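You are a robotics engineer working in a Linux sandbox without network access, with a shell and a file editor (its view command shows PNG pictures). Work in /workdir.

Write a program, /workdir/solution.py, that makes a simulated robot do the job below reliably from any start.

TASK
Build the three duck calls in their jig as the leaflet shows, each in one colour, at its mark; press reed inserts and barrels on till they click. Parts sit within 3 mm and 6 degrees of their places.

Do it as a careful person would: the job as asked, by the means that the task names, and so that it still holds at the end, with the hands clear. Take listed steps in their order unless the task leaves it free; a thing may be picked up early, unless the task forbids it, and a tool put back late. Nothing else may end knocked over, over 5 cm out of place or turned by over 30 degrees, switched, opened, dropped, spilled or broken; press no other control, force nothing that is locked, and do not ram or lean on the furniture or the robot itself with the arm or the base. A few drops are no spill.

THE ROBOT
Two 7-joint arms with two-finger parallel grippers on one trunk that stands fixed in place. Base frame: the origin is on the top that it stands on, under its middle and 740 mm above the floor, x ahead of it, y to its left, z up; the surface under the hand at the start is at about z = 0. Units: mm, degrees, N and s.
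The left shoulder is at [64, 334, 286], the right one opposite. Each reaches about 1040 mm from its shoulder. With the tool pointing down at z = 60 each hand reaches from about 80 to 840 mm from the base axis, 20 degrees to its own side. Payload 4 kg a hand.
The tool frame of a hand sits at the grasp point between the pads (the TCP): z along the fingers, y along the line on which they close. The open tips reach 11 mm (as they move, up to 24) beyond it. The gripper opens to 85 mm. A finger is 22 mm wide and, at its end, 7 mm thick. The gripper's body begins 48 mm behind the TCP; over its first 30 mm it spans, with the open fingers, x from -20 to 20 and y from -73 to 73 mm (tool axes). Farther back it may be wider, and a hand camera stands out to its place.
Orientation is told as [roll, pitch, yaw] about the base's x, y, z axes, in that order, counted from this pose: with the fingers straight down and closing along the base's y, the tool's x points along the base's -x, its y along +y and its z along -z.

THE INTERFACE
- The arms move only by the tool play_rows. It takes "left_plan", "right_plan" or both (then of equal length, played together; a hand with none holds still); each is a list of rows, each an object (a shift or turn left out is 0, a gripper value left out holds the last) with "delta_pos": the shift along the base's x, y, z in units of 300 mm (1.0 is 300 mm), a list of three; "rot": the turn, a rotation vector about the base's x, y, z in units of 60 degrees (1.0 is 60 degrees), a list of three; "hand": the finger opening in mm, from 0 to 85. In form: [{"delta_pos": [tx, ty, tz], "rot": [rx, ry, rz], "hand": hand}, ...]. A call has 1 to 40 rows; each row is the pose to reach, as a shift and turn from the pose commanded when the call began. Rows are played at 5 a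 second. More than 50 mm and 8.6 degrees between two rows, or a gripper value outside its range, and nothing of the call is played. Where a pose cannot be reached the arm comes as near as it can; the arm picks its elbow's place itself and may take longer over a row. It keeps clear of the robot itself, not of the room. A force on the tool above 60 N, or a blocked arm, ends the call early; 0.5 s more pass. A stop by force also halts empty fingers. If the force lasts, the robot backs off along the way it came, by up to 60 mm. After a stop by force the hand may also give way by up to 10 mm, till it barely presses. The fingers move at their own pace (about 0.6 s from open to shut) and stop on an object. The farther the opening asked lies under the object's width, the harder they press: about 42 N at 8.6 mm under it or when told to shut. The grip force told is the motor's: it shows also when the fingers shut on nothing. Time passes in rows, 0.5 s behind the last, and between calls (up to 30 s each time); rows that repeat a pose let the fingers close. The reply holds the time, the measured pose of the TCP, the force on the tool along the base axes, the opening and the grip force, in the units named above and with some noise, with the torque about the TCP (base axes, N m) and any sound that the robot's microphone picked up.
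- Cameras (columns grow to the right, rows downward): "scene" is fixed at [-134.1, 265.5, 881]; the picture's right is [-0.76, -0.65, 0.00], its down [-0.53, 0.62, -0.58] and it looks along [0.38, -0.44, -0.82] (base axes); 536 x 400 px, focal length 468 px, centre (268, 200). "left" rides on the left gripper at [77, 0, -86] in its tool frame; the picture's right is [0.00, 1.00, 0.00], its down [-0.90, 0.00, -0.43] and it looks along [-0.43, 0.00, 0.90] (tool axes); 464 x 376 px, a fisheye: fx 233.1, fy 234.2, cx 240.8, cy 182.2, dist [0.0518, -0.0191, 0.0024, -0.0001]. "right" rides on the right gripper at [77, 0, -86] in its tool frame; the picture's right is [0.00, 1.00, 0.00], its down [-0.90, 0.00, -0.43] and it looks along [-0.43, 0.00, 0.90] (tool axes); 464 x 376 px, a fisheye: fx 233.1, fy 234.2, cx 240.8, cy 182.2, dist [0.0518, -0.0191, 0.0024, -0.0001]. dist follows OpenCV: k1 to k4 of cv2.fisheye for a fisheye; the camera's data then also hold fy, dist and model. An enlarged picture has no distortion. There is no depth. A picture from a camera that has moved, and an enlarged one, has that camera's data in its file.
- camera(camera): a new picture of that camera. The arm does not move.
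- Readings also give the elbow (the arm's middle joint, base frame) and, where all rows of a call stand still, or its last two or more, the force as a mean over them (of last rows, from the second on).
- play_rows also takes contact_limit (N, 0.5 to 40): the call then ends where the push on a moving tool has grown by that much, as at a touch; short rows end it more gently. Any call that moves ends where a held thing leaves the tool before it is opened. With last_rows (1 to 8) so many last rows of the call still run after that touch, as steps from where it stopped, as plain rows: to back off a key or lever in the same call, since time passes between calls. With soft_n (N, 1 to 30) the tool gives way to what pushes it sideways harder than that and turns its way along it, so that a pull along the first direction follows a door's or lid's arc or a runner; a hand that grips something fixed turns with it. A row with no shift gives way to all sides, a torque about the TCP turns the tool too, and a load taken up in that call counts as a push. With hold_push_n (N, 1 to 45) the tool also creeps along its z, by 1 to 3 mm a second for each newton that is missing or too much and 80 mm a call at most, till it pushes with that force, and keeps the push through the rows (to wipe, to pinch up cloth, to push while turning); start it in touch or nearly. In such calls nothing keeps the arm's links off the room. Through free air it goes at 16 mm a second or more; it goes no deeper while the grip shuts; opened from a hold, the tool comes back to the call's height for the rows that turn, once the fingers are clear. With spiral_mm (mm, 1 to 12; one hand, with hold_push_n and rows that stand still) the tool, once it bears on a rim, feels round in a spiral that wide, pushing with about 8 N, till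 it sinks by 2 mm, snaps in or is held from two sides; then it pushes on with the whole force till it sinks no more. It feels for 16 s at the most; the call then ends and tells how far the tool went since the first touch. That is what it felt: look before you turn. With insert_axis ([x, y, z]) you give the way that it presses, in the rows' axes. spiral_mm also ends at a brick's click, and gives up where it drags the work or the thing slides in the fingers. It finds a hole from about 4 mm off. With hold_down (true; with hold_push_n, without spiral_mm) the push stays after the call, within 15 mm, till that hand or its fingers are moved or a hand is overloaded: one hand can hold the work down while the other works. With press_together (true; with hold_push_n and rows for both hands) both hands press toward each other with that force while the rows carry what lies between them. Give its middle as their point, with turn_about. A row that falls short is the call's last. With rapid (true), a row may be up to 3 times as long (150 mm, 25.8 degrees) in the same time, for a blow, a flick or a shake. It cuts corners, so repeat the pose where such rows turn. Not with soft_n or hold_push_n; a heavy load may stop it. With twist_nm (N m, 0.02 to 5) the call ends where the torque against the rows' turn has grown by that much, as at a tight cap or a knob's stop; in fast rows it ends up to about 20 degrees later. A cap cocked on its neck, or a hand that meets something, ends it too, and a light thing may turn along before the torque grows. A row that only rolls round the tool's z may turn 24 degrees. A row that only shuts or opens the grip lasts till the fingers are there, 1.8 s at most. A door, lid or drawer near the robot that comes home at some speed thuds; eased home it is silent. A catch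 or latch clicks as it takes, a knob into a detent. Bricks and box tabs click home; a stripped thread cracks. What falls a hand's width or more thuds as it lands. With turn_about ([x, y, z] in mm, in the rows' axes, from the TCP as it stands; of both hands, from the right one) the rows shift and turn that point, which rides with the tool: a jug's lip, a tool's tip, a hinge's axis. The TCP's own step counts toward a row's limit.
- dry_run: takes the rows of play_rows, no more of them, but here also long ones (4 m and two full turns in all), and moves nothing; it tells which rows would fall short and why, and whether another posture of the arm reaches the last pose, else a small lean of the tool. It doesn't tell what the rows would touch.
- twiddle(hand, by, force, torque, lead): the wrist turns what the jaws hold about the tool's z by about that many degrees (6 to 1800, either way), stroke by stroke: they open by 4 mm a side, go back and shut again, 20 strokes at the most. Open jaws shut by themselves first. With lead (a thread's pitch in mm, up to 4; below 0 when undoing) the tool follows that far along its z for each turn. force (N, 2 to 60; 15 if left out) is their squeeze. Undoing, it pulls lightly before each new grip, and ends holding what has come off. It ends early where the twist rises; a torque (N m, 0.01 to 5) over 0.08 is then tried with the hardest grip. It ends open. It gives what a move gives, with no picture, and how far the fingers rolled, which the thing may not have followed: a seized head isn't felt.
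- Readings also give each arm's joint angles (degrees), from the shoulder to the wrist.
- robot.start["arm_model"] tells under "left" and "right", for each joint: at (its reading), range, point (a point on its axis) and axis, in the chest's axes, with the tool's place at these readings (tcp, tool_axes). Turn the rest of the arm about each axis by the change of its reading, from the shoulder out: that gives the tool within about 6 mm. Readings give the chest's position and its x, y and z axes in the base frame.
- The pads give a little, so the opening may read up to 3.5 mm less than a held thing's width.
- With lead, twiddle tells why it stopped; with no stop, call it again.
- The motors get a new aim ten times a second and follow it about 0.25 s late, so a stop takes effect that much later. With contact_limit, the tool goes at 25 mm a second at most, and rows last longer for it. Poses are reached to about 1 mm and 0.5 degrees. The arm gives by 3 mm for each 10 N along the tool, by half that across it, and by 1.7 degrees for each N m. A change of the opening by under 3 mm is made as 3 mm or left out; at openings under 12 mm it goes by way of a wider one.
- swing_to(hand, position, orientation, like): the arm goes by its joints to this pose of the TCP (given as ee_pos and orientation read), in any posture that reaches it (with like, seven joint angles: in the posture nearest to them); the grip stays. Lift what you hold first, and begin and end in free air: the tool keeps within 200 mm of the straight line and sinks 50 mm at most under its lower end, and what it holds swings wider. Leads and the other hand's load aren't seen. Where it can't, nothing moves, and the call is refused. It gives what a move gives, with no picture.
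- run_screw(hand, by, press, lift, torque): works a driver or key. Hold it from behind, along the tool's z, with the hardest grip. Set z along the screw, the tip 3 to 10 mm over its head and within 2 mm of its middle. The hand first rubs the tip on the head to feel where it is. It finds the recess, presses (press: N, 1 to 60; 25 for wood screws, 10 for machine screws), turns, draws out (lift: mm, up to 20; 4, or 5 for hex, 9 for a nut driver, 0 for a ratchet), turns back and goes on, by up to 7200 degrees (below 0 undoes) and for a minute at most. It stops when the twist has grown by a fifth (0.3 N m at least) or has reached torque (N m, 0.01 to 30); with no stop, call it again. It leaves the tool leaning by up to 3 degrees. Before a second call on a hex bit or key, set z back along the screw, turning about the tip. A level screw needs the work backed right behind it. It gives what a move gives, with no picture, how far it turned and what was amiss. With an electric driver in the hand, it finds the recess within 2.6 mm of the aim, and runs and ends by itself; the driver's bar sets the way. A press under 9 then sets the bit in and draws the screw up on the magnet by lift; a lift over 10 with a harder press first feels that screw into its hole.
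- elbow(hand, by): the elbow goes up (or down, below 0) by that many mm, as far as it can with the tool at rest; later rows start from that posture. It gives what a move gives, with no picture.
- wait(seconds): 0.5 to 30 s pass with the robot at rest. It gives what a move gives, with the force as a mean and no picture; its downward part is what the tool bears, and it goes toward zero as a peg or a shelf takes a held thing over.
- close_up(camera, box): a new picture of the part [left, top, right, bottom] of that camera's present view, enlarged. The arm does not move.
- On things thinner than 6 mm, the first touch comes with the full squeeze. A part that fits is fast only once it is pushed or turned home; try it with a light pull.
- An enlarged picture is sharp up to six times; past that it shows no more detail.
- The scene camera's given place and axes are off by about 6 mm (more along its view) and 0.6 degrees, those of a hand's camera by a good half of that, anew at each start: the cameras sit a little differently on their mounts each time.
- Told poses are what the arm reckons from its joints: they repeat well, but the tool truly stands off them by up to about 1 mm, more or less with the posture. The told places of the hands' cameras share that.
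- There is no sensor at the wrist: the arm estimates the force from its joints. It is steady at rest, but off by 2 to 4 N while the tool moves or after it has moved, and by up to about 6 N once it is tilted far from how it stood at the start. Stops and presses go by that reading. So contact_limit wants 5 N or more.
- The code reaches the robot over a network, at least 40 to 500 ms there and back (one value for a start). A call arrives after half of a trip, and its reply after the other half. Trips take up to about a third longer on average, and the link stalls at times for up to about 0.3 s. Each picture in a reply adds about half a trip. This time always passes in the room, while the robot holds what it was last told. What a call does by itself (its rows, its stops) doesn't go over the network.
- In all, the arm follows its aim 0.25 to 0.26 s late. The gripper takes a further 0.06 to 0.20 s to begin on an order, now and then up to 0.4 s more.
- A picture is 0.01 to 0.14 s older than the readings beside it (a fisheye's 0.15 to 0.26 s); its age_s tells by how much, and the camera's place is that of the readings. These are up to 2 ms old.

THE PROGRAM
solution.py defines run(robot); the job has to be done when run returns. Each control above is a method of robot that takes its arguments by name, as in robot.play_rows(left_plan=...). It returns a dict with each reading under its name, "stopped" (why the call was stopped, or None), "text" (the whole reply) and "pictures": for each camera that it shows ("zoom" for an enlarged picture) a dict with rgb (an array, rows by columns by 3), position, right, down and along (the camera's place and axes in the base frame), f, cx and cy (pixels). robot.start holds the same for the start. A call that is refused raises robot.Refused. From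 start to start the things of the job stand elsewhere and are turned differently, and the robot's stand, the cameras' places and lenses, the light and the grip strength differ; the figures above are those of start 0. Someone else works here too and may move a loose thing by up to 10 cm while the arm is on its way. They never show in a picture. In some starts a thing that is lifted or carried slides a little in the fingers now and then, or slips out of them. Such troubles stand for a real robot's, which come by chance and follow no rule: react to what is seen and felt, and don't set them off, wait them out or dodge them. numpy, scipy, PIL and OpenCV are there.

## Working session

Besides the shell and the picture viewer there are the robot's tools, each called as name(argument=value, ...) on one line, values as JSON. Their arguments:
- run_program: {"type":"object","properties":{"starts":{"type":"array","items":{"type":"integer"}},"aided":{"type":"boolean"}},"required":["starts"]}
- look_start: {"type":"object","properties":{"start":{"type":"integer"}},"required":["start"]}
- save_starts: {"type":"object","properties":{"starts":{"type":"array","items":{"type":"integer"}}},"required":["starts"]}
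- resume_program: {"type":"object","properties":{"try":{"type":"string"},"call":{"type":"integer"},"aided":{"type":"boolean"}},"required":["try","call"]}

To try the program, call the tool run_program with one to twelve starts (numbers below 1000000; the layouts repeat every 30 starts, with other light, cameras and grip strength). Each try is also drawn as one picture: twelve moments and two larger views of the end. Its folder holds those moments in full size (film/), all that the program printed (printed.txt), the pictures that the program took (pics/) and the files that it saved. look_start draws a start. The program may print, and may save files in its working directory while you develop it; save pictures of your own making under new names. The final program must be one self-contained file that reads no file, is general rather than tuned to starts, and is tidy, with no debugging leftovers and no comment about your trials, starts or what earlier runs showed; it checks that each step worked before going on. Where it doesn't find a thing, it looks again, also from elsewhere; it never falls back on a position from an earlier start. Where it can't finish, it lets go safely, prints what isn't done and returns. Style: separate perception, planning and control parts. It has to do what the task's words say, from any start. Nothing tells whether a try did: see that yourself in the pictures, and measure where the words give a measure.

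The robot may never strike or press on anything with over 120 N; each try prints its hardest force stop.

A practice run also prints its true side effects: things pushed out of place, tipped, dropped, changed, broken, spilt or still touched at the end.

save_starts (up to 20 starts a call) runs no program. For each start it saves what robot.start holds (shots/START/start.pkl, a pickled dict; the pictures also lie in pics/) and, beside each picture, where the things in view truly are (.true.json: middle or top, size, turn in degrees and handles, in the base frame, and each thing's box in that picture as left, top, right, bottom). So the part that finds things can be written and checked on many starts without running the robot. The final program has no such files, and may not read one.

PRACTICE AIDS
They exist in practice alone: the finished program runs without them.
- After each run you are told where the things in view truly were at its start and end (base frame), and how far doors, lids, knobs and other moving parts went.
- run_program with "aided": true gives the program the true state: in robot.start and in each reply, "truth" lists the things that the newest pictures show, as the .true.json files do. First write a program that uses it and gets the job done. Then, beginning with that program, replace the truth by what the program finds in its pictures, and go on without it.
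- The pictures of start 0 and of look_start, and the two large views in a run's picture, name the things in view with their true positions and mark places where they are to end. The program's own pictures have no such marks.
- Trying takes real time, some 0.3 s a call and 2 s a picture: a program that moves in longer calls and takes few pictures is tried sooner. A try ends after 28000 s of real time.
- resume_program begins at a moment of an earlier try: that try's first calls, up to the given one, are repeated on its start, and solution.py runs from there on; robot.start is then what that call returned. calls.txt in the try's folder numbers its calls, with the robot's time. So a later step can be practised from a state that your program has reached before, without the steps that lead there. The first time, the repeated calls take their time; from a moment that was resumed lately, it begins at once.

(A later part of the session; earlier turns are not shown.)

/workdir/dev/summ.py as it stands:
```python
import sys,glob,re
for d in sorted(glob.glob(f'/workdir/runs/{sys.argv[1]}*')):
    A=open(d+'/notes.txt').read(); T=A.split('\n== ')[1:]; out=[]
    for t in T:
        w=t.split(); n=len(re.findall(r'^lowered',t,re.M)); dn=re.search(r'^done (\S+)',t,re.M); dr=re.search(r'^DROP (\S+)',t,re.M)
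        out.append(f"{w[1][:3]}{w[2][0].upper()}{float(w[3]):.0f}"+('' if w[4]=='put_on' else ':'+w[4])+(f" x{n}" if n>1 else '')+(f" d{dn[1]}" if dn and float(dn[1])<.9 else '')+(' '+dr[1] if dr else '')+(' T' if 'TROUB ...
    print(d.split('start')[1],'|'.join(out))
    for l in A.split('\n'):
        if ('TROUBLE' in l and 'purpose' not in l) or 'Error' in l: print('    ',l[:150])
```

```bash
cd /workdir; python3 dev/summ.py 026; grep -h -A7 "roll_aside" runs/026*/notes.txt | grep -v heard | cut -c1-200
```

```text
10 belR2|belL1|belL11:lay_down|belL2|banR3|banL3|banL2|insL6|insL7|insL5 T|insR0:press_home|barL2|barL0:roll_aside T|barR7|barL7
     TROUBLE check ['green insert']
     TROUBLE 1516.9 the green barrel isn't under the fingertips
18 belR2|belR0|belR0|banL2|banL1|banL4|insL4|insL4|insL3|barL-5:roll_aside|barL6|barR15|barL4:lay_down|barR4
20 belR0|belL0 T|belL12|belL1|banR1|banL3|banL4|insL4|insL4|insL2|barR11:lay_down|barR3|barL8:lay_down|barL2|barR8
     TROUBLE 359.6 the left hand ended 41 mm short: stopped in row 15 (left hand): the held thing left the tool; the commanded pose is now the measured one
21 belL1|belR1|belR2|banR2|banL1|banL2|insL4|insL4|insL2|barL4|barR9:lay_down|barR2|barR6
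== green barrel left 0.32 roll_aside [-35.     0.    60.25] [-35.     0.    60.25]
pic 203 pick t 1507.0
other end 0.57
near green barrel 1.04 [ 0.67 -0.11  0.  ] [-0.   -0.    0.44]
TROUBLE 1516.9 the green barrel isn't under the fingertips
leaflet 0.45 [510.11 150.33   0.  ]
block 0.78
green barrel 0.89 0.7 [ 141.21 -242.04   17.78]
--
== orange barrel left -4.91 roll_aside [ 0.   0.  83.1] [ 0.   0.  83.1]
pic 125 pick t 985.1
other end 0.69
near orange barrel 1.53 [ 0.77 -0.41  0.  ] [-0.   -0.   -0.08]
roll [-0.03 -0.37 -0.51] [0.8 1.4 1.7]
rolled [ -3.83 -32.57   0.39] [-0.2  0.4  3.7]
pic 126 study orange barrel t 1018.8
```

```bash
cd /workdir; wc -l src/*.py; ls; ls runs 2>/dev/null | tail -20
```

```text
   133 src/a_geometry.py
   140 src/b_robot.py
   264 src/c_things.py
   678 src/d_perception.py
   264 src/e_planning.py
   117 src/f_hand.py
   475 src/g_job.py
  2071 total
__pycache__
dev
pics
runs
shots
solution.py
src
start0
view
020_start7
020_start8
021_start4
022_start4
023_start10
023_start11
023_start12
023_start13
023_start14
023_start15
023_start16
023_start9
024_start17
025_start17
025_start18
025_start19
026_start10
026_start18
026_start20
026_start21
```

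```bash
cd /workdir; cat src/a_geometry.py src/b_robot.py src/c_things.py
```

```text
"""Build three duck calls in their jig: bells, brass bands, reed inserts, barrels.

Lengths are in mm, angles in degrees and forces in N. A pose is a 4 x 4 matrix in the base frame;
most helpers also take stacks of them.
"""
import copy
import itertools
from dataclasses import dataclass, replace

import cv2
import numpy as np
from scipy.optimize import least_squares
from scipy.spatial.transform import Rotation

# ======================================================================================
# Geometry
# ======================================================================================

X, Y, Z = np.eye(3)
DOWN = np.diag([-1.0, 1.0, -1.0, 1.0])


def unit(v):
    return v / (np.linalg.norm(v, axis=-1, keepdims=True) + 1e-12)


def wrap(degrees):
    return (np.asarray(degrees) + 180.0) % 360.0 - 180.0


def heading(v):
    return np.degrees(np.arctan2(v[..., 1], v[..., 0]))


def angle_between(a, b):
    return np.degrees(np.arccos(np.clip((unit(a) * unit(b)).sum(-1), -1, 1)))


def shift(v):
    v = np.asarray(v, float)
    pose = np.tile(np.eye(4), v.shape[:-1] + (1, 1))
    pose[..., :3, 3] = v
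    return pose


def turn(axis, degrees):
    a = np.radians(np.asarray(degrees, float))[..., None, None]
    k = np.zeros((4, 4))
    k[:3, :3] = np.cross(np.eye(3), axis)
    return np.eye(4) + np.sin(a) * k + (1 - np.cos(a)) * (k @ k)


def twist(rotvec):
    rotvec = np.asarray(rotvec, float)
    pose = shift(np.zeros_like(rotvec))
    pose[..., :3, :3] = Rotation.from_rotvec(rotvec.reshape(-1, 3), degrees=True).as_matrix().reshape(rotvec.shape + (3,))
    return pose


def pose_from(position, axes):
    pose = shift(position)
    pose[:3, :3] = Rotation.from_matrix(np.transpose(axes)).as_matrix()
    return pose


def rotvec_between(a, b):
    """The turn about the base's axes that takes the axes of pose a to those of pose b."""
    delta = b[..., :3, :3] @ np.swapaxes(a[..., :3, :3], -1, -2)
    return Rotation.from_matrix(delta.reshape(-1, 3, 3)).as_rotvec(degrees=True).reshape(delta.shape[:-1])


def inverse(pose):
    return np.linalg.inv(pose)


def origin(pose):
    return pose[..., :3, 3]


def axis_of(pose):
    return pose[..., :3, 2]


def placed(pose, points):
    return points @ np.swapaxes(pose[..., :3, :3], -1, -2) + pose[..., None, :3, 3]


def local(pose, points):
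    return (points - origin(pose)) @ pose[:3, :3]


def moved_to(pose, position):
    pose = pose.copy()
    pose[..., :3, 3] = position
    return pose


def at_height(pose, z):
    return shift((z - origin(pose)[..., 2])[..., None] * Z) @ pose


def blend(a, b, t):
    return moved_to(twist(t * rotvec_between(a, b)) @ a, (1 - t) * origin(a) + t * origin(b))


def tool_pose(position, roll=0.0, pitch=0.0, yaw=0.0):
    return shift(position) @ turn(Z, yaw) @ turn(Y, pitch) @ turn(X, roll) @ DOWN


def tool_angles(pose):
    return Rotation.from_matrix((pose @ DOWN)[:3, :3]).as_euler("xyz", degrees=True)


def level_axes(tool):
    """Upright axes with y along the line on which the fingers close."""
    return turn(Z, heading(tool[:3, 1]) - 90)


def box_distance(points, low, high):
    gap = np.maximum(np.asarray(low) - points, points - np.asarray(high))
    return np.linalg.norm(np.maximum(gap, 0), axis=-1) + np.minimum(gap.max(-1), 0)


def cylinder_distance(points, radius, length):
    across = np.hypot(points[..., 0], points[..., 1]) - radius
    along = np.maximum(-points[..., 2], points[..., 2] - length)
    return np.hypot(np.maximum(across, 0), np.maximum(along, 0)) + np.minimum(np.maximum(across, along), 0)


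def rod_distance(points, start, end, radius):
    start, span = np.asarray(start, float), np.subtract(end, start)
    t = np.clip((points - start) @ span / (span @ span), 0, 1)
    return np.linalg.norm(points - start - t[..., None] * span, axis=-1) - radius


# ======================================================================================
# Models: the robot
# ======================================================================================

SIDES = ("left", "right")
PAD_HALF_WIDTH = 11.0
MAST = (((0, 0, -50), (0, 0, 10), 50), ((0, 0, 0), (0, 0, 110), 32), ((-100, 0, 108), (50, 0, 108), 38),
        ((0, 0, 120), (-160, 0, 720), 22), ((-160, 0, 720), (-110, 0, 840), 70))
BEHIND_FINGERS = np.array([
    (0, -16, -70, 23), (0, 16, -70, 23), (0, 0, -110, 42), (0, 0, -150, 42), (0, 0, -190, 42),
    (0, 0, -230, 44), (0, 0, -270, 50), (77, 0, -103, 22), (52, 0, -118, 12), (-42, 0, -107, 24),
    (56, -30, -156, 23), (56, 0, -156, 23), (56, 30, -156, 23)], float)


def fingertip(opening):
    """How far beyond the TCP the fingers end."""
    swing = np.arcsin((opening / 2 - 4.8) / 57.1)
    return 23.7 - 52.3 * (1 - np.cos(swing))


def hand_spheres(opening):
    """The hand as spheres (x, y, z, radius) in the tool frame."""
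    tip, half = fingertip(opening), opening / 2
    finger = [(x, half + 3.5, tip - back, 4) for x in (-7, 0, 7) for back in (4, 13, 22, 31)]
    finger += [(0, half + 7, tip - back, 6.5) for back in (17, 28)]
    knuckle = np.array([0, half + 11, tip - 48, 14])
    crank = np.array([0, 47 + 0.07 * opening, -58 - 0.26 * opening, 15])
    finger = np.vstack([finger, knuckle, (knuckle + crank) / 2, crank, (0, half / 2 + 10, -52, 19)])
    return np.vstack([finger, finger * (1, -1, 1, 1), BEHIND_FINGERS])


def rod_spheres(rods):
    """Centres and radii of spheres along rods (start, end, radius)."""
    rows = [(*np.add(start, t * np.subtract(end, start)), radius) for start, end, radius in rods
            for t in np.linspace(0, 1, int(1.5 * np.linalg.norm(np.subtract(end, start)) / radius) + 2)]
    return np.array(rows)[:, :3], np.array(rows)[:, 3]


class ArmModel:
    """Kinematics of one arm, for stacks of postures."""

    def __init__(self, side, start):
        told = start["arm_model"][side]
        self.side = side
        self.outward = 1.0 if side == "left" else -1.0
        self.limits = np.array(told["range"], float)
        self.points = np.array(told["point"], float) + start["chest position"]
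        self.axes = unit(np.array(told["axis"], float))
        self.tool = pose_from(np.add(told["tcp"], start["chest position"]), told["tool_axes"])
        self.points, self.axes, self.tool = self.chain(-np.array(told["at"], float))
        self.shoulder = self.points[1]
        self.upper, self.fore, self.hand = np.diff([*self.points[[1, 3, 5], 2], self.tool[2, 3]])

    def chain(self, q):
        """The joints' points and axes, and the tool's pose."""
        pose = np.tile(np.eye(4), q.shape[:-1] + (1, 1))
        points, axes = [], []
        for i, (point, axis) in enumerate(zip(self.points, self.axes)):
            points.append(pose[..., :3, :3] @ point + origin(pose))
            axes.append(pose[..., :3, :3] @ axis)
            joint = turn(axis, q[..., i])
            joint[..., :3, 3] = point - joint[..., :3, :3] @ point
            pose = pose @ joint
        return np.stack(points, -2), np.stack(axes, -2), pose @ self.tool

    def pose(self, q):
        return self.chain(q)[2]

    def wrist(self, pose):
        """From the shoulder to the wrist."""
        return origin(pose) - self.hand * axis_of(pose) - self.shoulder

    def raised(self, pose, z):
        """The pose at another height, drawn towards the shoulder where the arm would be nearly stretched."""
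        pose = at_height(pose, z)
        out, up = self.wrist(pose) * (1, 1, 0), self.wrist(pose)[..., 2]
        excess = np.linalg.norm(out, axis=-1) - np.sqrt(np.maximum((0.91 * (self.upper + self.fore)) ** 2 - up ** 2, 0))
        return shift(-np.maximum(excess, 0)[..., None] * unit(out)) @ pose

    def follow(self, q, goal, rounds=2):
        """The smallest change of the joints that brings the tool to a nearby goal, as rows do it."""
        for _ in range(rounds):
            points, axes, pose = self.chain(q)
            columns = np.concatenate([np.cross(axes, origin(pose)[..., None, :] - points) / 1000, axes], -1)
            error = np.concatenate([(origin(goal) - origin(pose)) / 1000, np.radians(rotvec_between(pose, goal))], -1)
            gram = np.swapaxes(columns, -1, -2) @ columns + 1e-4 * np.eye(6)
            q = q + np.degrees(columns @ np.linalg.solve(gram, error[..., None]))[..., 0]
        return q

    def track(self, q, path):
        """The postures along paths (paths, steps, 4, 4) that begin at the postures q."""
        postures = []
        for step in range(path.shape[1]):
            q = self.follow(q, path[:, step])
            postures.append(q)
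        return np.stack(postures, 1)

    def solve(self, goal, swivel):
        """The elbow-up posture that reaches each goal with the elbow swung aside by swivel."""
        upper, fore, wrist = self.upper, self.fore, self.wrist(goal)
        reach = np.clip(np.linalg.norm(wrist, axis=-1, keepdims=True), upper - fore + 1, upper + fore - 1)
        ahead = unit(wrist)
        aside = unit(np.cross(Z, ahead))
        along = (upper ** 2 - fore ** 2 + reach ** 2) / (2 * reach)
        angle = np.radians(swivel)[..., None]
        raised = np.cos(angle) * np.cross(ahead, aside) + np.sin(angle) * aside
        elbow = along * ahead + np.sqrt(upper ** 2 - along ** 2) * raised
        frame, q = np.tile(np.eye(4), goal.shape[:-2] + (1, 1)), []
        for link, near in ((elbow, heading(wrist)), (wrist - elbow, None), (axis_of(goal), None)):
            link = np.einsum("...ji,...j->...i", frame[..., :3, :3], link)
            spin, bend = heading(link), angle_between(link, Z)
            if near is not None:
                back = np.abs(wrap(spin - near)) > 100
                spin, bend = wrap(spin + 180 * back), np.where(back, -bend, bend)
            frame = frame @ turn(Z, spin) @ turn(Y, bend)
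            q += [spin, bend]
        q.append(heading((inverse(frame) @ goal @ inverse(self.tool))[..., :3, 0]))
        q = np.stack(q, -1) * np.sign(self.axes.sum(1))
        return wrap(self.follow(q, goal, rounds=3))

    def slack(self, q):
        """Degrees left before the nearest joint limit."""
        return np.minimum(q - self.limits[:, 0], self.limits[:, 1] - q).min(-1)

    def link_spheres(self, q):
        """Centres and radii of spheres that cover the upper arm and the forearm."""
        points = self.chain(q)[0]
        shoulder, elbow, wrist = (points[..., i, None, :] for i in (1, 3, 5))
        upper = shoulder + np.linspace(0, 1, 8)[:, None] * (elbow - shoulder)
        fore = elbow + np.linspace(0, 1, 7)[1:, None] * (wrist - elbow)
        return np.concatenate([upper, fore], -2), np.array([72, 62, 54, 52, 52, 54, 60, 68, 56, 50, 48, 48, 52, 58.0])

    def rods(self, q):
        """The whole arm as rods (start, end, radius), its fixed foot first."""
        points, _, pose = self.chain(q)
        foot = self.points[0] * (1, 1, 0)
        return [(foot, foot + self.shoulder[2] * Z, 50), (points[1] - 10 * Z, points[1] + 10 * Z, 70),
                (points[1], points[3], 62), (points[3], points[5], 60), (points[5], origin(pose) - 60 * axis_of(pose), 90)]


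# ======================================================================================
# Models: the things of the job
# ======================================================================================

COLOURS = ("orange", "green", "white")


def circle(centre, radius, count=40):
    """Points and tangents of a level circle."""
    a = np.linspace(0, 2 * np.pi, count, endpoint=False)
    return centre + radius * np.c_[np.cos(a), np.sin(a), 0 * a], np.c_[-np.sin(a), np.cos(a), 0 * a]


def segment(start, end, count):
    """Points and tangents of a straight edge, without its very ends."""
    start, span = np.asarray(start, float), np.subtract(end, start)
    return start + np.linspace(0.08, 0.92, count)[:, None] * span, np.tile(unit(span), (count, 1))


def rectangle(low, high, z, spacing):
    corners = np.array([(low[0], low[1], z), (high[0], low[1], z), (high[0], high[1], z), (low[0], high[1], z)])
    return [segment(a, b, int(np.linalg.norm(b - a) / spacing) + 2) for a, b in zip(corners, np.roll(corners, -1, 0))]


def joined(edges):
    return tuple(np.vstack(part) for part in zip(*edges))


def lattice(xs, ys, zs):
    return np.stack(np.meshgrid(xs, ys, zs, indexing="ij"), -1).reshape(-1, 3).astype(float)


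class Lathe:
    """A body that is round about its z axis, from an outline of (radius, z).

    rims are its sharp circles, cores are circles that show its colour from any side, and
    its sides are round up to round_to.
    """

    def __init__(self, outline, rims, cores, round_to=np.inf):
        self.radii, self.heights = np.array(outline, float).T
        self.radius, self.length = self.radii.max(), self.heights.max()
        self.middle = self.length / 2 * Z
        self.corners = lattice(*[(-self.radius, self.radius)] * 2, (0, self.length))
        self.hull = np.vstack([circle(z * Z, r, 12)[0] for r, z in outline])
        self.rims = joined([circle(z * Z, r) for r, z in rims])
        self.core = np.vstack([circle(z * Z, r, 8)[0] for r, z in cores])
        self.patches = {"own": np.vstack([circle(z * Z, self.radius_at(z), 10)[0] for _, z in cores])}
        z = np.arange(0.75, min(self.length, round_to), 1.0)
        r, slope = self.radius_at(z), (self.radius_at(z + 0.3) - self.radius_at(z - 0.3)) / 0.6
        self.sides = np.c_[r, z, slope][np.abs(slope) < 0.6].T

    def radius_at(self, z):
        return np.interp(z, self.heights, self.radii)

    def distance(self, points):
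        return cylinder_distance(points, self.radius, self.length)

    def depth(self, points):
        """Roughly how far the points lie inside the body."""
        z = points[..., 2]
        return np.minimum(self.radius_at(z) - np.hypot(points[..., 0], points[..., 1]), np.minimum(z, self.length - z))

    def edges(self, eye):
        """Points and tangents of the rims, and of the sides where the eye's rays graze them."""
        r, z, slope = self.sides
        cosine = (r + slope * (eye[2] - z)) / (np.hypot(eye[0], eye[1]) + 1e-6)
        r, z, slope, cosine = (v[np.abs(cosine) < 0.9] for v in (r, z, slope, cosine))
        edges = [self.rims]
        for sign in (-1, 1):
            a = np.arctan2(eye[1], eye[0]) + sign * np.arccos(cosine)
            radial = np.c_[np.cos(a), np.sin(a), 0 * a]
            edges.append((r[:, None] * radial + z[:, None] * Z, unit(slope[:, None] * radial + Z)))
        return joined(edges)

    def surround(self, poses, eye, margin=3.5):
        """For each pose, four groups of points that are seen just outside the body."""
        axis = axis_of(poses)
        sight = unit(eye - placed(poses, self.middle[None])[:, 0])
        side = unit(np.cross(axis, sight) + 1e-6 * poses[:, :3, 0])
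        onward, front = np.cross(sight, side), np.cross(side, axis)
        front = front * np.where((front * onward).sum(-1, keepdims=True) < 0, -1, 1)
        t, a = np.linspace(0, 1, 5)[:, None, None], np.radians(np.linspace(30, 150, 5))[:, None, None]
        groups = [t * self.length * axis + sign * (self.radius + margin) * side for sign in (-1, 1)]
        groups += [z * axis + np.cos(a) * (self.radius + margin) * side + sign * np.sin(a) * (self.radius * front + margin * onward)
                   for z, sign in ((0, -1), (self.length, 1))]
        return origin(poses)[:, None, None] + np.moveaxis(np.array(groups), 2, 0)


class ReedInsert(Lathe):
    """A round stem and collar under a half-round tone board. The reed and the cork face -x."""
    CORK = ((-5.5, -5, 28), (-1.4, 5, 42))

    def __init__(self):
        super().__init__(outline=[(4.7, 0), (6.2, 2.5), (6.2, 22), (8, 22), (8, 28), (7.4, 28), (7.4, 60), (5, 70)],
                         rims=[(4.7, 0), (8, 22), (8, 28)], cores=[(3.5, 4), (3.5, 11), (3.5, 18), (5, 25), (3, 40), (3, 56)], round_to=60)
        arc, tangents = (v[:12] @ turn(Z, 82.5)[:3, :3] * (4.3, 5, 1) for v in circle(0, 1, 24))
        lines = [(arc + (1.6, 0, 70), unit(tangents)), segment((1.6, -5, 70), (1.6, 5, 70), 14), segment((-1, -6, 68), (-1, 6, 68), 20),
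                 *rectangle(*self.CORK, 42, 1), segment((-5.5, -5, 28), (-5.5, 5, 28), 8)]
        for side in (-1, 1):
            lines += [segment((0, 7.4 * side, 28), (0, 7.4 * side, 60), 16), segment((0, 7.4 * side, 60), (1.6, 5 * side, 70), 10),
                      segment((-5.5, 5 * side, 28), (-5.5, 5 * side, 42), 10), segment((-1, 6 * side, 42), (-1, 6 * side, 68), 16)]
        self.lines = joined(lines)
        a, z = np.meshgrid(np.radians(np.linspace(-70, 70, 5)), (32, 38, 44, 50, 56))
        self.patches = {
            "own": np.c_[7.4 * np.cos(a.ravel()), 7.4 * np.sin(a.ravel()), z.ravel()],
            "reed": lattice((-1,), (-3.5, 0, 3.5), (47, 52, 57, 62)),
            "cork": np.vstack([lattice((-5.5,), (-3, 0, 3), (32, 36, 40)), lattice((-3.5,), (-3, 0, 3), (42,)),
                               lattice((-3.5,), (-5, 5), (32, 36, 40))])}

    def depth(self, points):
        board = np.minimum(super().depth(points), np.maximum(points[..., 0], 28 - points[..., 2]))
        return np.maximum(board, -box_distance(points, *self.CORK))

    def edges(self, eye):
        points, tangents = super().edges(eye)
        round_side = (points[:, 2] <= 28) | (points[:, 0] > 1)
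        return joined([(points[round_side], tangents[round_side]), self.lines])


class Box:
    def __init__(self, low, high):
        self.low, self.high = np.array(low, float), np.array(high, float)
        self.corners = lattice(*zip(low, high))
        self.hull = lattice(*np.linspace(low, high, 8).T)
        self.middle = (self.low + self.high) / 2

    def distance(self, points):
        return box_distance(points, self.low, self.high)

    def depth(self, points):
        return np.minimum(points - self.low, self.high - points).min(-1)


class Slab(Box):
    """A box with points of its colour, groups of points around it, and the lines on its top."""

    def __init__(self, low, high, core, around, lines=()):
        super().__init__(low, high)
        self.core, self.around, self.lines = core, np.array(around, float), list(lines)
        self.middle = core.mean(0)

    def edges(self, eye):
        """The lines on its top, and the top's borders where they stand against the table."""
        borders = [(p, t) for p, t in rectangle(self.low, self.high, self.high[2], 6) if np.cross(t[0], Z) @ (eye - p[0]) < 0]
        return joined(self.lines + borders)

    def surround(self, poses, _eye):
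        return placed(poses, self.around.reshape(-1, 3)).reshape(len(poses), *self.around.shape)


class Leaflet(Box):
    """The standing leaflet, in the frame of its leaning front page, with four stretches of its border."""
    STANCE = turn(Y, 27.5)

    def __init__(self):
        super().__init__((0, -210, 0), (90, 210, 299))
        self.page = lattice((0,), np.linspace(-200, 200, 9), (10, 80, 150, 220, 285))
        half = np.linspace(0, 190, 6)
        self.inside = np.array([stretch for side in (-1, 1) for stretch in (
            lattice((0,), side * half, (7,)), lattice((0,), (side * 203,), np.linspace(7, 150, 6)))])
        self.outside = np.array([stretch for side in (-1, 1) for stretch in (
            lattice((-8,), side * half, (-4,)), lattice((-14, 0), (side * 222,), (0, 15, 30)))])

    def edges(self, _eye):
        return joined([segment((0, -210, 1), (0, 210, 1), 60), *(segment((0, y, 0), (0, y, 299), 30) for y in (-210, 210))])


class FingerFaces(Box):
    """The faces of the shut fingers that the hand's camera sees, in the tool frame."""

    def __init__(self):
        super().__init__((10, -5.7, -13), (11, 5.7, 21))

    def edges(self, _eye):
        return joined([line for side in (-1, 1) for line in (
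            *(segment((11, y * side, -13), (11, y * side, 21), 24) for y in (0.77, 5.7)),
            *(segment((11, 1.2 * side, z), (11, 5.4 * side, z), 24) for z in (-13, 21)))])


def frame_around(low, high, z):
    return [segment(p[0], p[-1], 6)[0] for p, _ in rectangle(low, high, z, 50)]


@dataclass(frozen=True)
class Kind:
    """One sort of part. Heights are those of its foot, the end that points down in the call."""
    name: str
    shape: Lathe
    grip_floor: float    # the pads stay at least this far from its foot
    grip_width: float
    opening: float       # of the fingers on the way to it and away from it
    entry: float         # height at which it first meets the jig or the call
    home: float          # height at which it ends
    lying: tuple         # on its side: the height of its middle, and its axis' angle from upright
    ledges: tuple = ()   # heights at which it can come to rest on the way down
    tight: float = 0.0   # the last stretch of its way, where it has to be pressed till it clicks
    keyed: bool = False  # it has to face one way

    @property
    def clicks(self):
        return self.tight > 0


BELL = Kind("bell", Lathe(
    outline=[(15.6, 0), (15.8, 2), (15.8, 16), (13.9, 22), (12.6, 28), (13, 34), (15, 40), (16, 47), (16, 48), (13, 48),
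             (13, 55), (9.8, 55), (9.8, 72), (8.7, 74)],
    rims=[(15.6, 0), (16, 48), (13, 55), (8.7, 74), (7, 74)],
    cores=[(12, 5), (9, 18), (9, 32), (12, 44), (6.5, 58), (6, 69)]),
    grip_floor=58.4, grip_width=19.4, opening=40, entry=22, home=8, lying=(15.9, 90), ledges=(8, 22))
BAND = Kind("band", Lathe(
    outline=[(15.8, 0), (15.8, 14)], rims=[(15.8, 0), (15.8, 14), (14.2, 14)], cores=[(15, 3), (15, 7), (15, 11)]),
    grip_floor=2.4, grip_width=31.4, opening=45, entry=82, home=56, lying=(15.8, 90), ledges=(56, 63, 82))
INSERT = Kind("insert", ReedInsert(), grip_floor=23.5, grip_width=15.5, opening=26, entry=82, home=60, lying=(7.6, 93),
              ledges=(82,), tight=11, keyed=True)
BARREL = Kind("barrel", Lathe(
    outline=[(12.7, 0), (13.5, 0.7), (13.4, 7.5), (16, 7.5), (16.5, 14), (16.7, 20), (16.8, 26), (16.7, 32), (16.3, 38),
             (15.9, 44), (15.1, 50), (14.4, 56), (13.8, 62), (13.4, 67), (13.9, 71), (15.4, 75), (15.9, 79), (15.4, 82), (14.3, 85)],
    rims=[(13, 0), (16, 7.5), (14.3, 85)],
    cores=[(10, 4), (13, 14), (13, 28), (12, 44), (10, 62), (12, 80)]),
    grip_floor=17, grip_width=33.3, opening=46, entry=131, home=62.5, lying=(16.3, 92),
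    ledges=(82, 88, 102, 130), tight=15)
KINDS = (BELL, BAND, INSERT, BARREL)

SOCKETS = (85.0, 0.0, -85.0)
MARK = Box((-44, -17, 21), (-28, 17, 22))
MARKS = np.array([lattice((-40, -32), (y - 12, y, y + 12), (22,)) for y in SOCKETS])
JIG = Slab((-49.6, -134.6, 0), (33.6, 134.6, 22),
           core=lattice((-42, -20, 5, 26), (-127, -55, -30, 30, 55, 127), (22,)), around=frame_around((-66, -150), (50, 150), 11),
           lines=[line for y in SOCKETS for line in (circle((0, y, 22), 16.4, 48), *rectangle((-44, y - 17), (-28, y + 17), 22, 3))])
SLOTS = (-48.0, 0.0, 48.0)
SLOT_FLOOR = 4.0
COLLAR = np.vstack([circle(19 * Z, 4, 8)[0], circle(24 * Z, 5.5, 8)[0]])  # of an insert, just above its slot
BLOCK = Slab((-22.5, -75, 0), (22.5, 75, 20),
             core=lattice((-17, 0, 17), (-70, -24, 24, 70), (20,)), around=frame_around((-28, -80), (28, 80), 20))
FINGER_FACES = FingerFaces()
LEAFLET = Leaflet()


@dataclass(eq=False)
class Thing:
    name: str
    shape: object
    pose: np.ndarray
    kind: Kind = None
    colour: str = None
    berth: float = 0.0     # room to keep around it
    pressed: bool = False  # it has clicked, or has been pressed as hard as it may be

    def at(self, pose):
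        return replace(self, pose=pose)

    @property
    def upright(self):
        return axis_of(self.pose)[2] > 0.7

    @property
    def middle(self):
        return placed(self.pose, self.shape.middle[None])[0]

    def distance(self, points):
        return self.shape.distance(local(self.pose, points)) - self.berth
```

```bash
cd /workdir; sed -n 1,345p src/d_perception.py
```

```text
# ======================================================================================
# Perception
# ======================================================================================

SURE = 0.9     # score of a fit that shows a part beyond doubt
LIKELY = 0.65  # score that is enough where the part is expected


def log_colour(rgb):
    """Redness, yellowness and brightness, as logarithms."""
    red, green, blue = np.log(rgb + 6.0).transpose(2, 0, 1)
    return np.dstack([red - green, green - blue, 0.3 * red + 0.6 * green + 0.1 * blue])


def over(value, threshold, softness):
    return np.clip(0.5 + (value - threshold) / (2 * softness), 0, 1)


def tint_map(image, tint):
    """How well each pixel of a levelled image matches a tint, from 0 to 1."""
    red, yellow, bright = image.transpose(2, 0, 1)
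    if tint == "green":
        return over(0.4 * np.minimum(yellow, 0.3) - red, 0.29, 0.08)
    if tint == "orange":
        return over(red - 0.12 * np.minimum(yellow, 1.2), 0.13, 0.06)
    if tint == "white":
        return over(-red, 0.11, 0.04) * over(red, -0.34, 0.06) * over(-yellow, 0.14, 0.06) * over(bright, -1.4, 0.2)
    if tint == "brass":
        return over(yellow, 0.36, 0.2) * over(red, -0.12, 0.06) * over(-red, -0.26, 0.06)
    if tint == "reed":
        return over(red, -0.22, 0.05) * over(-red, -0.06, 0.05) * over(-yellow, -0.12, 0.08)
    if tint == "cork":
        return over(red, -0.02, 0.06) * over(yellow, 0.15, 0.12)
    if tint == "pale":
        return over(-red, 0.05, 0.03) * over(red, -0.16, 0.03) * over(yellow, -0.18, 0.05) * over(bright, 0.0, 0.08)
    if tint == "dark":
        return over(-bright, 0.28, 0.15) * over(red, -0.14, 0.08)
    return np.maximum.reduce([tint_map(image, colour) for colour in COLOURS])


class Camera:
    """A hand's camera: where it sits, and how the table looks to it."""

    def __init__(self, side, start):
        self.lens = start["pictures"][side]
        tool = tool_pose(start[f"{side}_ee_pos"], *start[f"{side}_orientation"])
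        self.mount = inverse(tool) @ pose_from(self.lens["position"], [self.lens[k] for k in ("right", "down", "along")])
        self.correction = np.eye(4)
        self.table = None

    def box(self, tool, points, border=6):
        """A square part of the fisheye picture that holds the points."""
        x, y, z = local(tool @ self.mount @ self.correction, points).T
        r = np.hypot(x, y) + 1e-9
        angle = np.arctan2(r, z)
        angle = angle * np.polyval([*self.lens["dist"][::-1], 1], angle ** 2)
        pixels = np.c_[self.lens["cx"] + self.lens["f"] * angle * x / r, self.lens["cy"] + self.lens["fy"] * angle * y / r]
        size = np.array(self.lens["rgb"].shape[1::-1])
        half = np.clip(np.ptp(pixels, axis=0).max() / 2 + border, 40, 150)
        centre = np.clip((pixels.min(0) + pixels.max(0)) / 2, half, size - half)
        return np.r_[centre - half, centre + half]

    def learn_table(self, pictures):
        """The commonest hue in pictures from high up is the table's."""
        hues = np.vstack([log_colour(cv2.resize(p["rgb"], (58, 58), interpolation=cv2.INTER_AREA).astype(np.float32))
                          .reshape(-1, 3)[:, :2] for p in pictures])
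        counts, *bins = np.histogram2d(*hues.T, bins=(np.arange(0.1, 0.8, 0.02), np.arange(0.1, 1.2, 0.03)))
        peak = np.unravel_index(cv2.GaussianBlur(counts, (0, 0), 1.5).argmax(), counts.shape)
        hue = np.array([edges[i] for edges, i in zip(bins, peak)])
        for _ in range(3):
            hue = np.median(hues[(np.abs(hues - hue) < (0.08, 0.14)).all(1)], axis=0)
        self.table = hue

    def levelled(self, picture):
        """The picture in log colours relative to the table, whatever its exposure."""
        image = log_colour(cv2.GaussianBlur(picture["rgb"].astype(np.float32), (0, 0), 0.8))
        image[..., :2] -= self.table
        table = (np.abs(image[..., :2]) < (0.06, 0.12)).all(-1)
        image[..., 2] -= np.percentile(image[..., 2][table] if table.mean() > 0.04 else image[..., 2], 65)
        return image


class View:
    """One or more enlarged pictures from one place, joined into one image."""

    def __init__(self, camera, tool, pictures, robot_spheres):
        self.camera, self.robot_spheres = camera, robot_spheres
        self.told = tool @ camera.mount
        self.focal = float(np.median([p["f"] for p in pictures])) * (1 if len(pictures) == 1 else 0.8)
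        scales = [self.focal / p["f"] for p in pictures]
        lows = np.array([(-p["cx"] * k, -p["cy"] * k) for p, k in zip(pictures, scales)])
        highs = lows + [np.multiply(p["rgb"].shape[1::-1], k) for p, k in zip(pictures, scales)]
        self.centre = -lows.min(0) - 0.5
        self.size = tuple(int(v) for v in np.round(highs.max(0) - lows.min(0)))
        self.image = np.zeros((*self.size[::-1], 3), np.float32)
        self.filled = np.zeros(self.size[::-1], np.uint8)
        for picture, k, low in sorted(zip(pictures, scales, lows - lows.min(0)), key=lambda item: -item[1]):
            warp = np.c_[k * np.eye(2), low + (k - 1) / 2]
            inside = cv2.warpAffine(np.ones(picture["rgb"].shape[:2], np.uint8), warp, self.size, flags=cv2.INTER_NEAREST)
            tile = cv2.warpAffine(camera.levelled(picture), warp, self.size, borderMode=cv2.BORDER_REPLICATE)
            self.image[inside > 0], self.filled = tile[inside > 0], self.filled | inside
        self.maps = {}

    @property
    def pose(self):
        return self.told @ self.camera.correction

    def unmasked(self):
        """The same view, for things that the robot doesn't hide."""
        view = copy.copy(self)
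        view.robot_spheres = np.zeros((0, 3)), np.zeros(0)
        return view

    def without(self, things):
        """The same view, blank wherever it shows the robot or one of the things."""
        view = copy.copy(self)
        view.filled, view.maps = self.filled.copy(), {}
        centres, radii = self.robot_spheres
        balls = centres[:, None] + radii[:, None, None] * unit(lattice(*[(-1, 0, 1)] * 3))
        for points in [*balls, *(placed(thing.pose, thing.shape.hull) for thing in things)]:
            points = points[local(self.pose, points)[:, 2] > 30]
            if len(points):
                outline = cv2.convexHull(np.rint(self.project(points)).astype(np.int32))
                cv2.fillConvexPoly(view.filled, outline, 0)
                cv2.polylines(view.filled, [outline], True, 0, 7)
        return view

    def project(self, points, pose=None):
        seen = local(self.pose if pose is None else pose, points)
        return self.centre + self.focal * seen[..., :2] / np.maximum(seen[..., 2:], 1.0)

    def read(self, image, pixels):
        """The image's values at the pixels, zero outside."""
        column, row = np.moveaxis(np.clip(np.rint(pixels), -1, self.size).astype(int), -1, 0)
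        inside = (column >= 0) & (row >= 0) & (column < self.size[0]) & (row < self.size[1])
        return image[row * inside, column * inside] * inside

    def tint(self, name):
        if name not in self.maps:
            self.maps[name] = (255 * tint_map(self.image, name)).astype(np.uint8) * self.filled
        return self.maps[name]

    def hidden(self, points, things, margin, steps=30):
        """Which points are hidden by the robot, or by the things grown by the margin."""
        rays = origin(self.pose) - points
        reach = np.linalg.norm(rays, axis=-1) - 30
        rays = unit(rays)
        centres, radii = self.robot_spheres
        along = rays @ centres.T - (rays * points).sum(-1)[:, None]
        squared = (centres ** 2).sum(-1) - 2 * points @ centres.T + (points ** 2).sum(-1)[:, None]
        nearest = np.clip(along, 0, reach[:, None])
        hidden = (squared - 2 * nearest * along + nearest ** 2 < (radii + 3) ** 2).any(1)
        for thing in things:
            size = np.linalg.norm(placed(thing.pose, thing.shape.corners) - thing.middle, axis=1).max() + margin
            closest = ((thing.middle - points) * rays).sum(-1)
            near = np.flatnonzero(np.linalg.norm(np.cross(thing.middle - points, rays), axis=-1) < size)
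            t = np.clip(closest[near, None] + np.linspace(-size, size, steps), 0, reach[near, None])
            march = local(thing.pose, points[near, None] + t[..., None] * rays[near, None])
            hidden[near] |= thing.shape.depth(march).max(1, initial=-np.inf) > -margin
        return hidden


def showing(views, tint, points, doubt=0.0):
    """The mean match of the tint over groups of points (..., points, 3), in all the views together.

    doubt is a number of further views that are taken to show nothing.
    """
    total = seen = 0.0
    for view in views:
        pixels = view.project(points)
        total, seen = total + view.read(view.tint(tint), pixels).mean(-1) / 255, seen + view.read(view.filled, pixels).mean(-1)
    return total / np.maximum(seen + doubt, 0.5)


def rate(views, shape, tint, poses):
    """For each pose, how well the shape shows there: its tint inside and not around it.

    Agreement of several views counts for more.
    """
    core = placed(poses, shape.core)
    total, weight = np.zeros(len(poses)), np.zeros(len(poses))
    for view in views:
        seen = view.read(view.filled, view.project(core)).mean(1)
        index = np.flatnonzero(seen > 0.5)
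        inside = view.read(view.tint(tint), view.project(core[index])).mean(1) / 255 / seen[index]
        pixels = view.project(shape.surround(poses[index], origin(view.pose)))
        around = (view.read(view.tint(tint), pixels) / 255 + 0.4 * (1 - view.read(view.filled, pixels))).mean(2)
        total[index] += seen[index] ** 3 * inside * (1 - (around.mean(1) + around.max(1)) / 2)
        weight[index] += seen[index] ** 3
    return total / (weight + (0.5 if len(views) > 1 else 0.01))


def best_apart(shape, poses, scores, keep, apart):
    """The indices of the best poses whose middles lie apart."""
    middles, scores, best = placed(poses, shape.middle[None])[:, 0], scores.copy(), []
    while len(best) < keep and scores.max(initial=0) > 0.05:
        best.append(scores.argmax())
        scores[np.linalg.norm(middles - middles[best[-1]], axis=1) < apart] = 0
    return best


def search(rating, shape, seeds, spread, keep=4):
    """The best distinct poses near the seeds, as (score, pose); spread is in mm and in degrees."""
    scores = np.concatenate([np.zeros(0), *(rating(seeds[i:i + 8000]) for i in range(0, len(seeds), 8000))])
    best, random = seeds[best_apart(shape, seeds, scores, keep, 25)], np.random.default_rng(0)
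    if not len(best):
        return []
    for scale in (1, 1, 0.6, 0.35, 0.2):
        steps = random.normal(size=(80, 3)) * scale
        steps[0] = 0
        pivot = shift(placed(best, shape.middle[None]))
        trials = pivot @ shift(steps * (spread[0], spread[0], 0)) @ turn(Z, steps[:, 2] * spread[1]) @ inverse(pivot) @ best[:, None]
        scores = rating(trials.reshape(-1, 4, 4)).reshape(len(best), -1)
        best, scores = trials[np.arange(len(best)), scores.argmax(1)], scores.max(1)
    return [(scores[i], best[i]) for i in best_apart(shape, best, scores, keep, 12)]


def seed_poses(views, shape, tint, stances, spots):
    """The stances, with the shape's middle over those spots at which some view shows the tint."""
    seeds = []
    for stance in stances:
        middle = placed(stance, shape.middle[None])[0]
        probes = spots[:, None] + placed(stance, shape.core[::len(shape.core) // 6 + 1]) - middle * (1, 1, 0)
        likely = np.zeros(len(spots), bool)
        for view in views:
            likely |= view.read(view.tint(tint), view.project(probes)).mean(1) > 110
        seeds.append(shift(spots[likely] - middle * (1, 1, 0)) @ stance)
    return np.concatenate(seeds)


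@dataclass
class Match:
    """Edges of a model (points, in its own frame) and where they were found in one view."""
    view: View
    points: np.ndarray
    pixels: np.ndarray
    normals: np.ndarray

    def errors(self, pose, camera=None):
        return ((self.view.project(placed(pose, self.points), camera) - self.pixels) * self.normals).sum(1)


def in_sight(view, thing, points, others):
    """Which points on a thing (in its own frame) are hidden neither by itself nor by anything else."""
    towards = unit(local(thing.pose, origin(view.pose)) - points)
    free = thing.shape.depth(points[:, None] + np.geomspace(0.5, 90, 40)[:, None] * towards[:, None]).max(1) < 0.25
    return free & ~view.hidden(placed(thing.pose, points), others, 1.5, 40)


def visible_edges(view, thing, others):
    """A match whose pixels are where the view should show the thing's edges."""
    points, tangents = thing.shape.edges(local(thing.pose, origin(view.pose)))
    pixels = view.project(placed(thing.pose, points))
    along = unit(view.project(placed(thing.pose, points + 0.1 * tangents)) - pixels)
    keep = np.all([view.read(view.filled, pixels + step) for step in ((5, 5), (-5, -5))], axis=0)
    keep &= in_sight(view, thing, points, others)
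    return Match(view, points[keep], pixels[keep], along[keep][:, ::-1] * (1, -1))


def edge_profiles(match, reach):
    """How sharply the image changes across each edge point, every half pixel out to the reach."""
    across = np.arange(-reach - 0.5, reach + 0.6, 0.5)[None, :, None] * match.normals[:, None]
    profile = 0
    for slide in (-1.5, 0, 1.5):
        where = (match.pixels[:, None] + slide * match.normals[:, None, ::-1] * (1, -1) + across).astype(np.float32)
        profile = profile + cv2.remap(match.view.image, where[..., 0], where[..., 1], cv2.INTER_LINEAR) / 3
    rgb = np.exp(profile @ ((0.7, -0.3, -0.3), (0.1, 0.1, -0.9), (1, 1, 1))) * (0.65, 0.6, 0.35)
    level = np.linalg.norm(rgb.mean(1, keepdims=True), axis=2)
    return np.linalg.norm(rgb[:, 2:] - rgb[:, :-2], axis=2) / (level + 0.08)


def found_edges(match, reach):
    """The match with its pixels moved to the sharpest edge within reach; points without one are left out."""
    sharpness = edge_profiles(match, reach)
    offsets = np.arange(-reach, reach + 0.1, 0.5)
    rows = np.arange(len(sharpness))
    peak = np.clip(np.argmax(sharpness * np.exp(-0.5 * (offsets / reach) ** 2), 1), 1, len(offsets) - 2)
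    before, top, after = (sharpness[rows, peak + i] for i in (-1, 0, 1))
    offset = offsets[peak] + 0.25 * (before - after) / np.minimum(before - 2 * top + after, -1e-6)
    keep = (top > 0.022) & (top >= before) & (top >= after)
    return Match(match.view, match.points[keep], (match.pixels + offset[:, None] * match.normals)[keep], match.normals[keep])


def fit(views, thing, spread, others=(), frame=None):
    """Move a thing till its edges lie on those in the views.

    spread tells how far it may be off: three shifts and three turns, in the frame (the base's axes
    at its middle, if none). Returns its pose, the share of its edges that were found, and the matches.
    """
    frame = shift(thing.middle) if frame is None else frame
    spread = np.asarray(spread, float)
    free = np.eye(6)[spread > 0] * spread
    random = np.random.default_rng(0)

    def pose_at(x):
        step = x @ free
        return frame @ shift(step[:3]) @ twist(step[3:]) @ inverse(frame) @ thing.pose

    def expected(x):
        trial = thing.at(pose_at(x))
        return [match for match in (visible_edges(view, trial, others) for view in views) if len(match.points) > 8]

    def errors(x, matches):
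        return np.concatenate([match.errors(pose_at(x)) for match in matches])

    x = np.zeros(len(free))
    for scale in (1.0, 0.3):
        matches = expected(x)
        if not matches:
            return thing.pose, 0.0, []
        slopes = np.array([errors(x + 0.05 * step, matches) for step in np.eye(len(x))]) / 0.05
        reach = int(np.clip(2.5 * scale * np.linalg.norm(slopes, axis=0).max(), 4, 70))
        sharpness = np.vstack([edge_profiles(match, reach) for match in matches])
        sharpness = sharpness / (sharpness + 0.07)
        elite, width = np.zeros((1, len(x))), scale
        for _ in range(5):
            trials = elite[random.integers(len(elite), size=1500)] + random.normal(size=(1500, len(x))) * width
            trials[:len(elite)] = elite
            blurred = cv2.GaussianBlur(sharpness, (0, 1), max(1.0, 0.25 * reach * width / scale))
            columns = np.clip(np.rint(2 * (trials @ slopes + reach)), 0, 4 * reach).astype(int)
            merit = blurred[np.arange(len(blurred)), columns].mean(1) - 0.002 * ((x + trials) ** 2).sum(1)
            elite, width = trials[np.argsort(-merit)[:40]], width * 0.5
        x = x + elite[0]
    for reach in (3, 2):
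        wanted = expected(x)
        matches = [found_edges(match, reach) for match in wanted]
        if sum(len(match.points) for match in matches) < 12:
            return thing.pose, 0.0, []
        x = least_squares(lambda x: np.r_[errors(x, matches), np.repeat(x * 0.35, 16)], x, loss="soft_l1", f_scale=0.5, max_nfev=8).x
    count = max(sum(len(match.points) for match in wanted), 50 * len(views))
    return pose_at(x), (np.abs(errors(x, matches)) < 1).sum() / count, matches


def edge_support(views, thing, spread, others):
    """The share of a thing's edges that is found in the three views that show it best."""
    return sum(sorted(fit([view], thing, spread, others)[1] for view in views)[-3:]) / min(3, len(views))


def fit_held(view, part, tool, opening, height_known):
    """The pose of an upright part between the fingers.

    One view hardly tells a part that sits further back from one that has slid down. So small
    differences are taken for the former and large ones for the latter, unless a touch has told its height.
```

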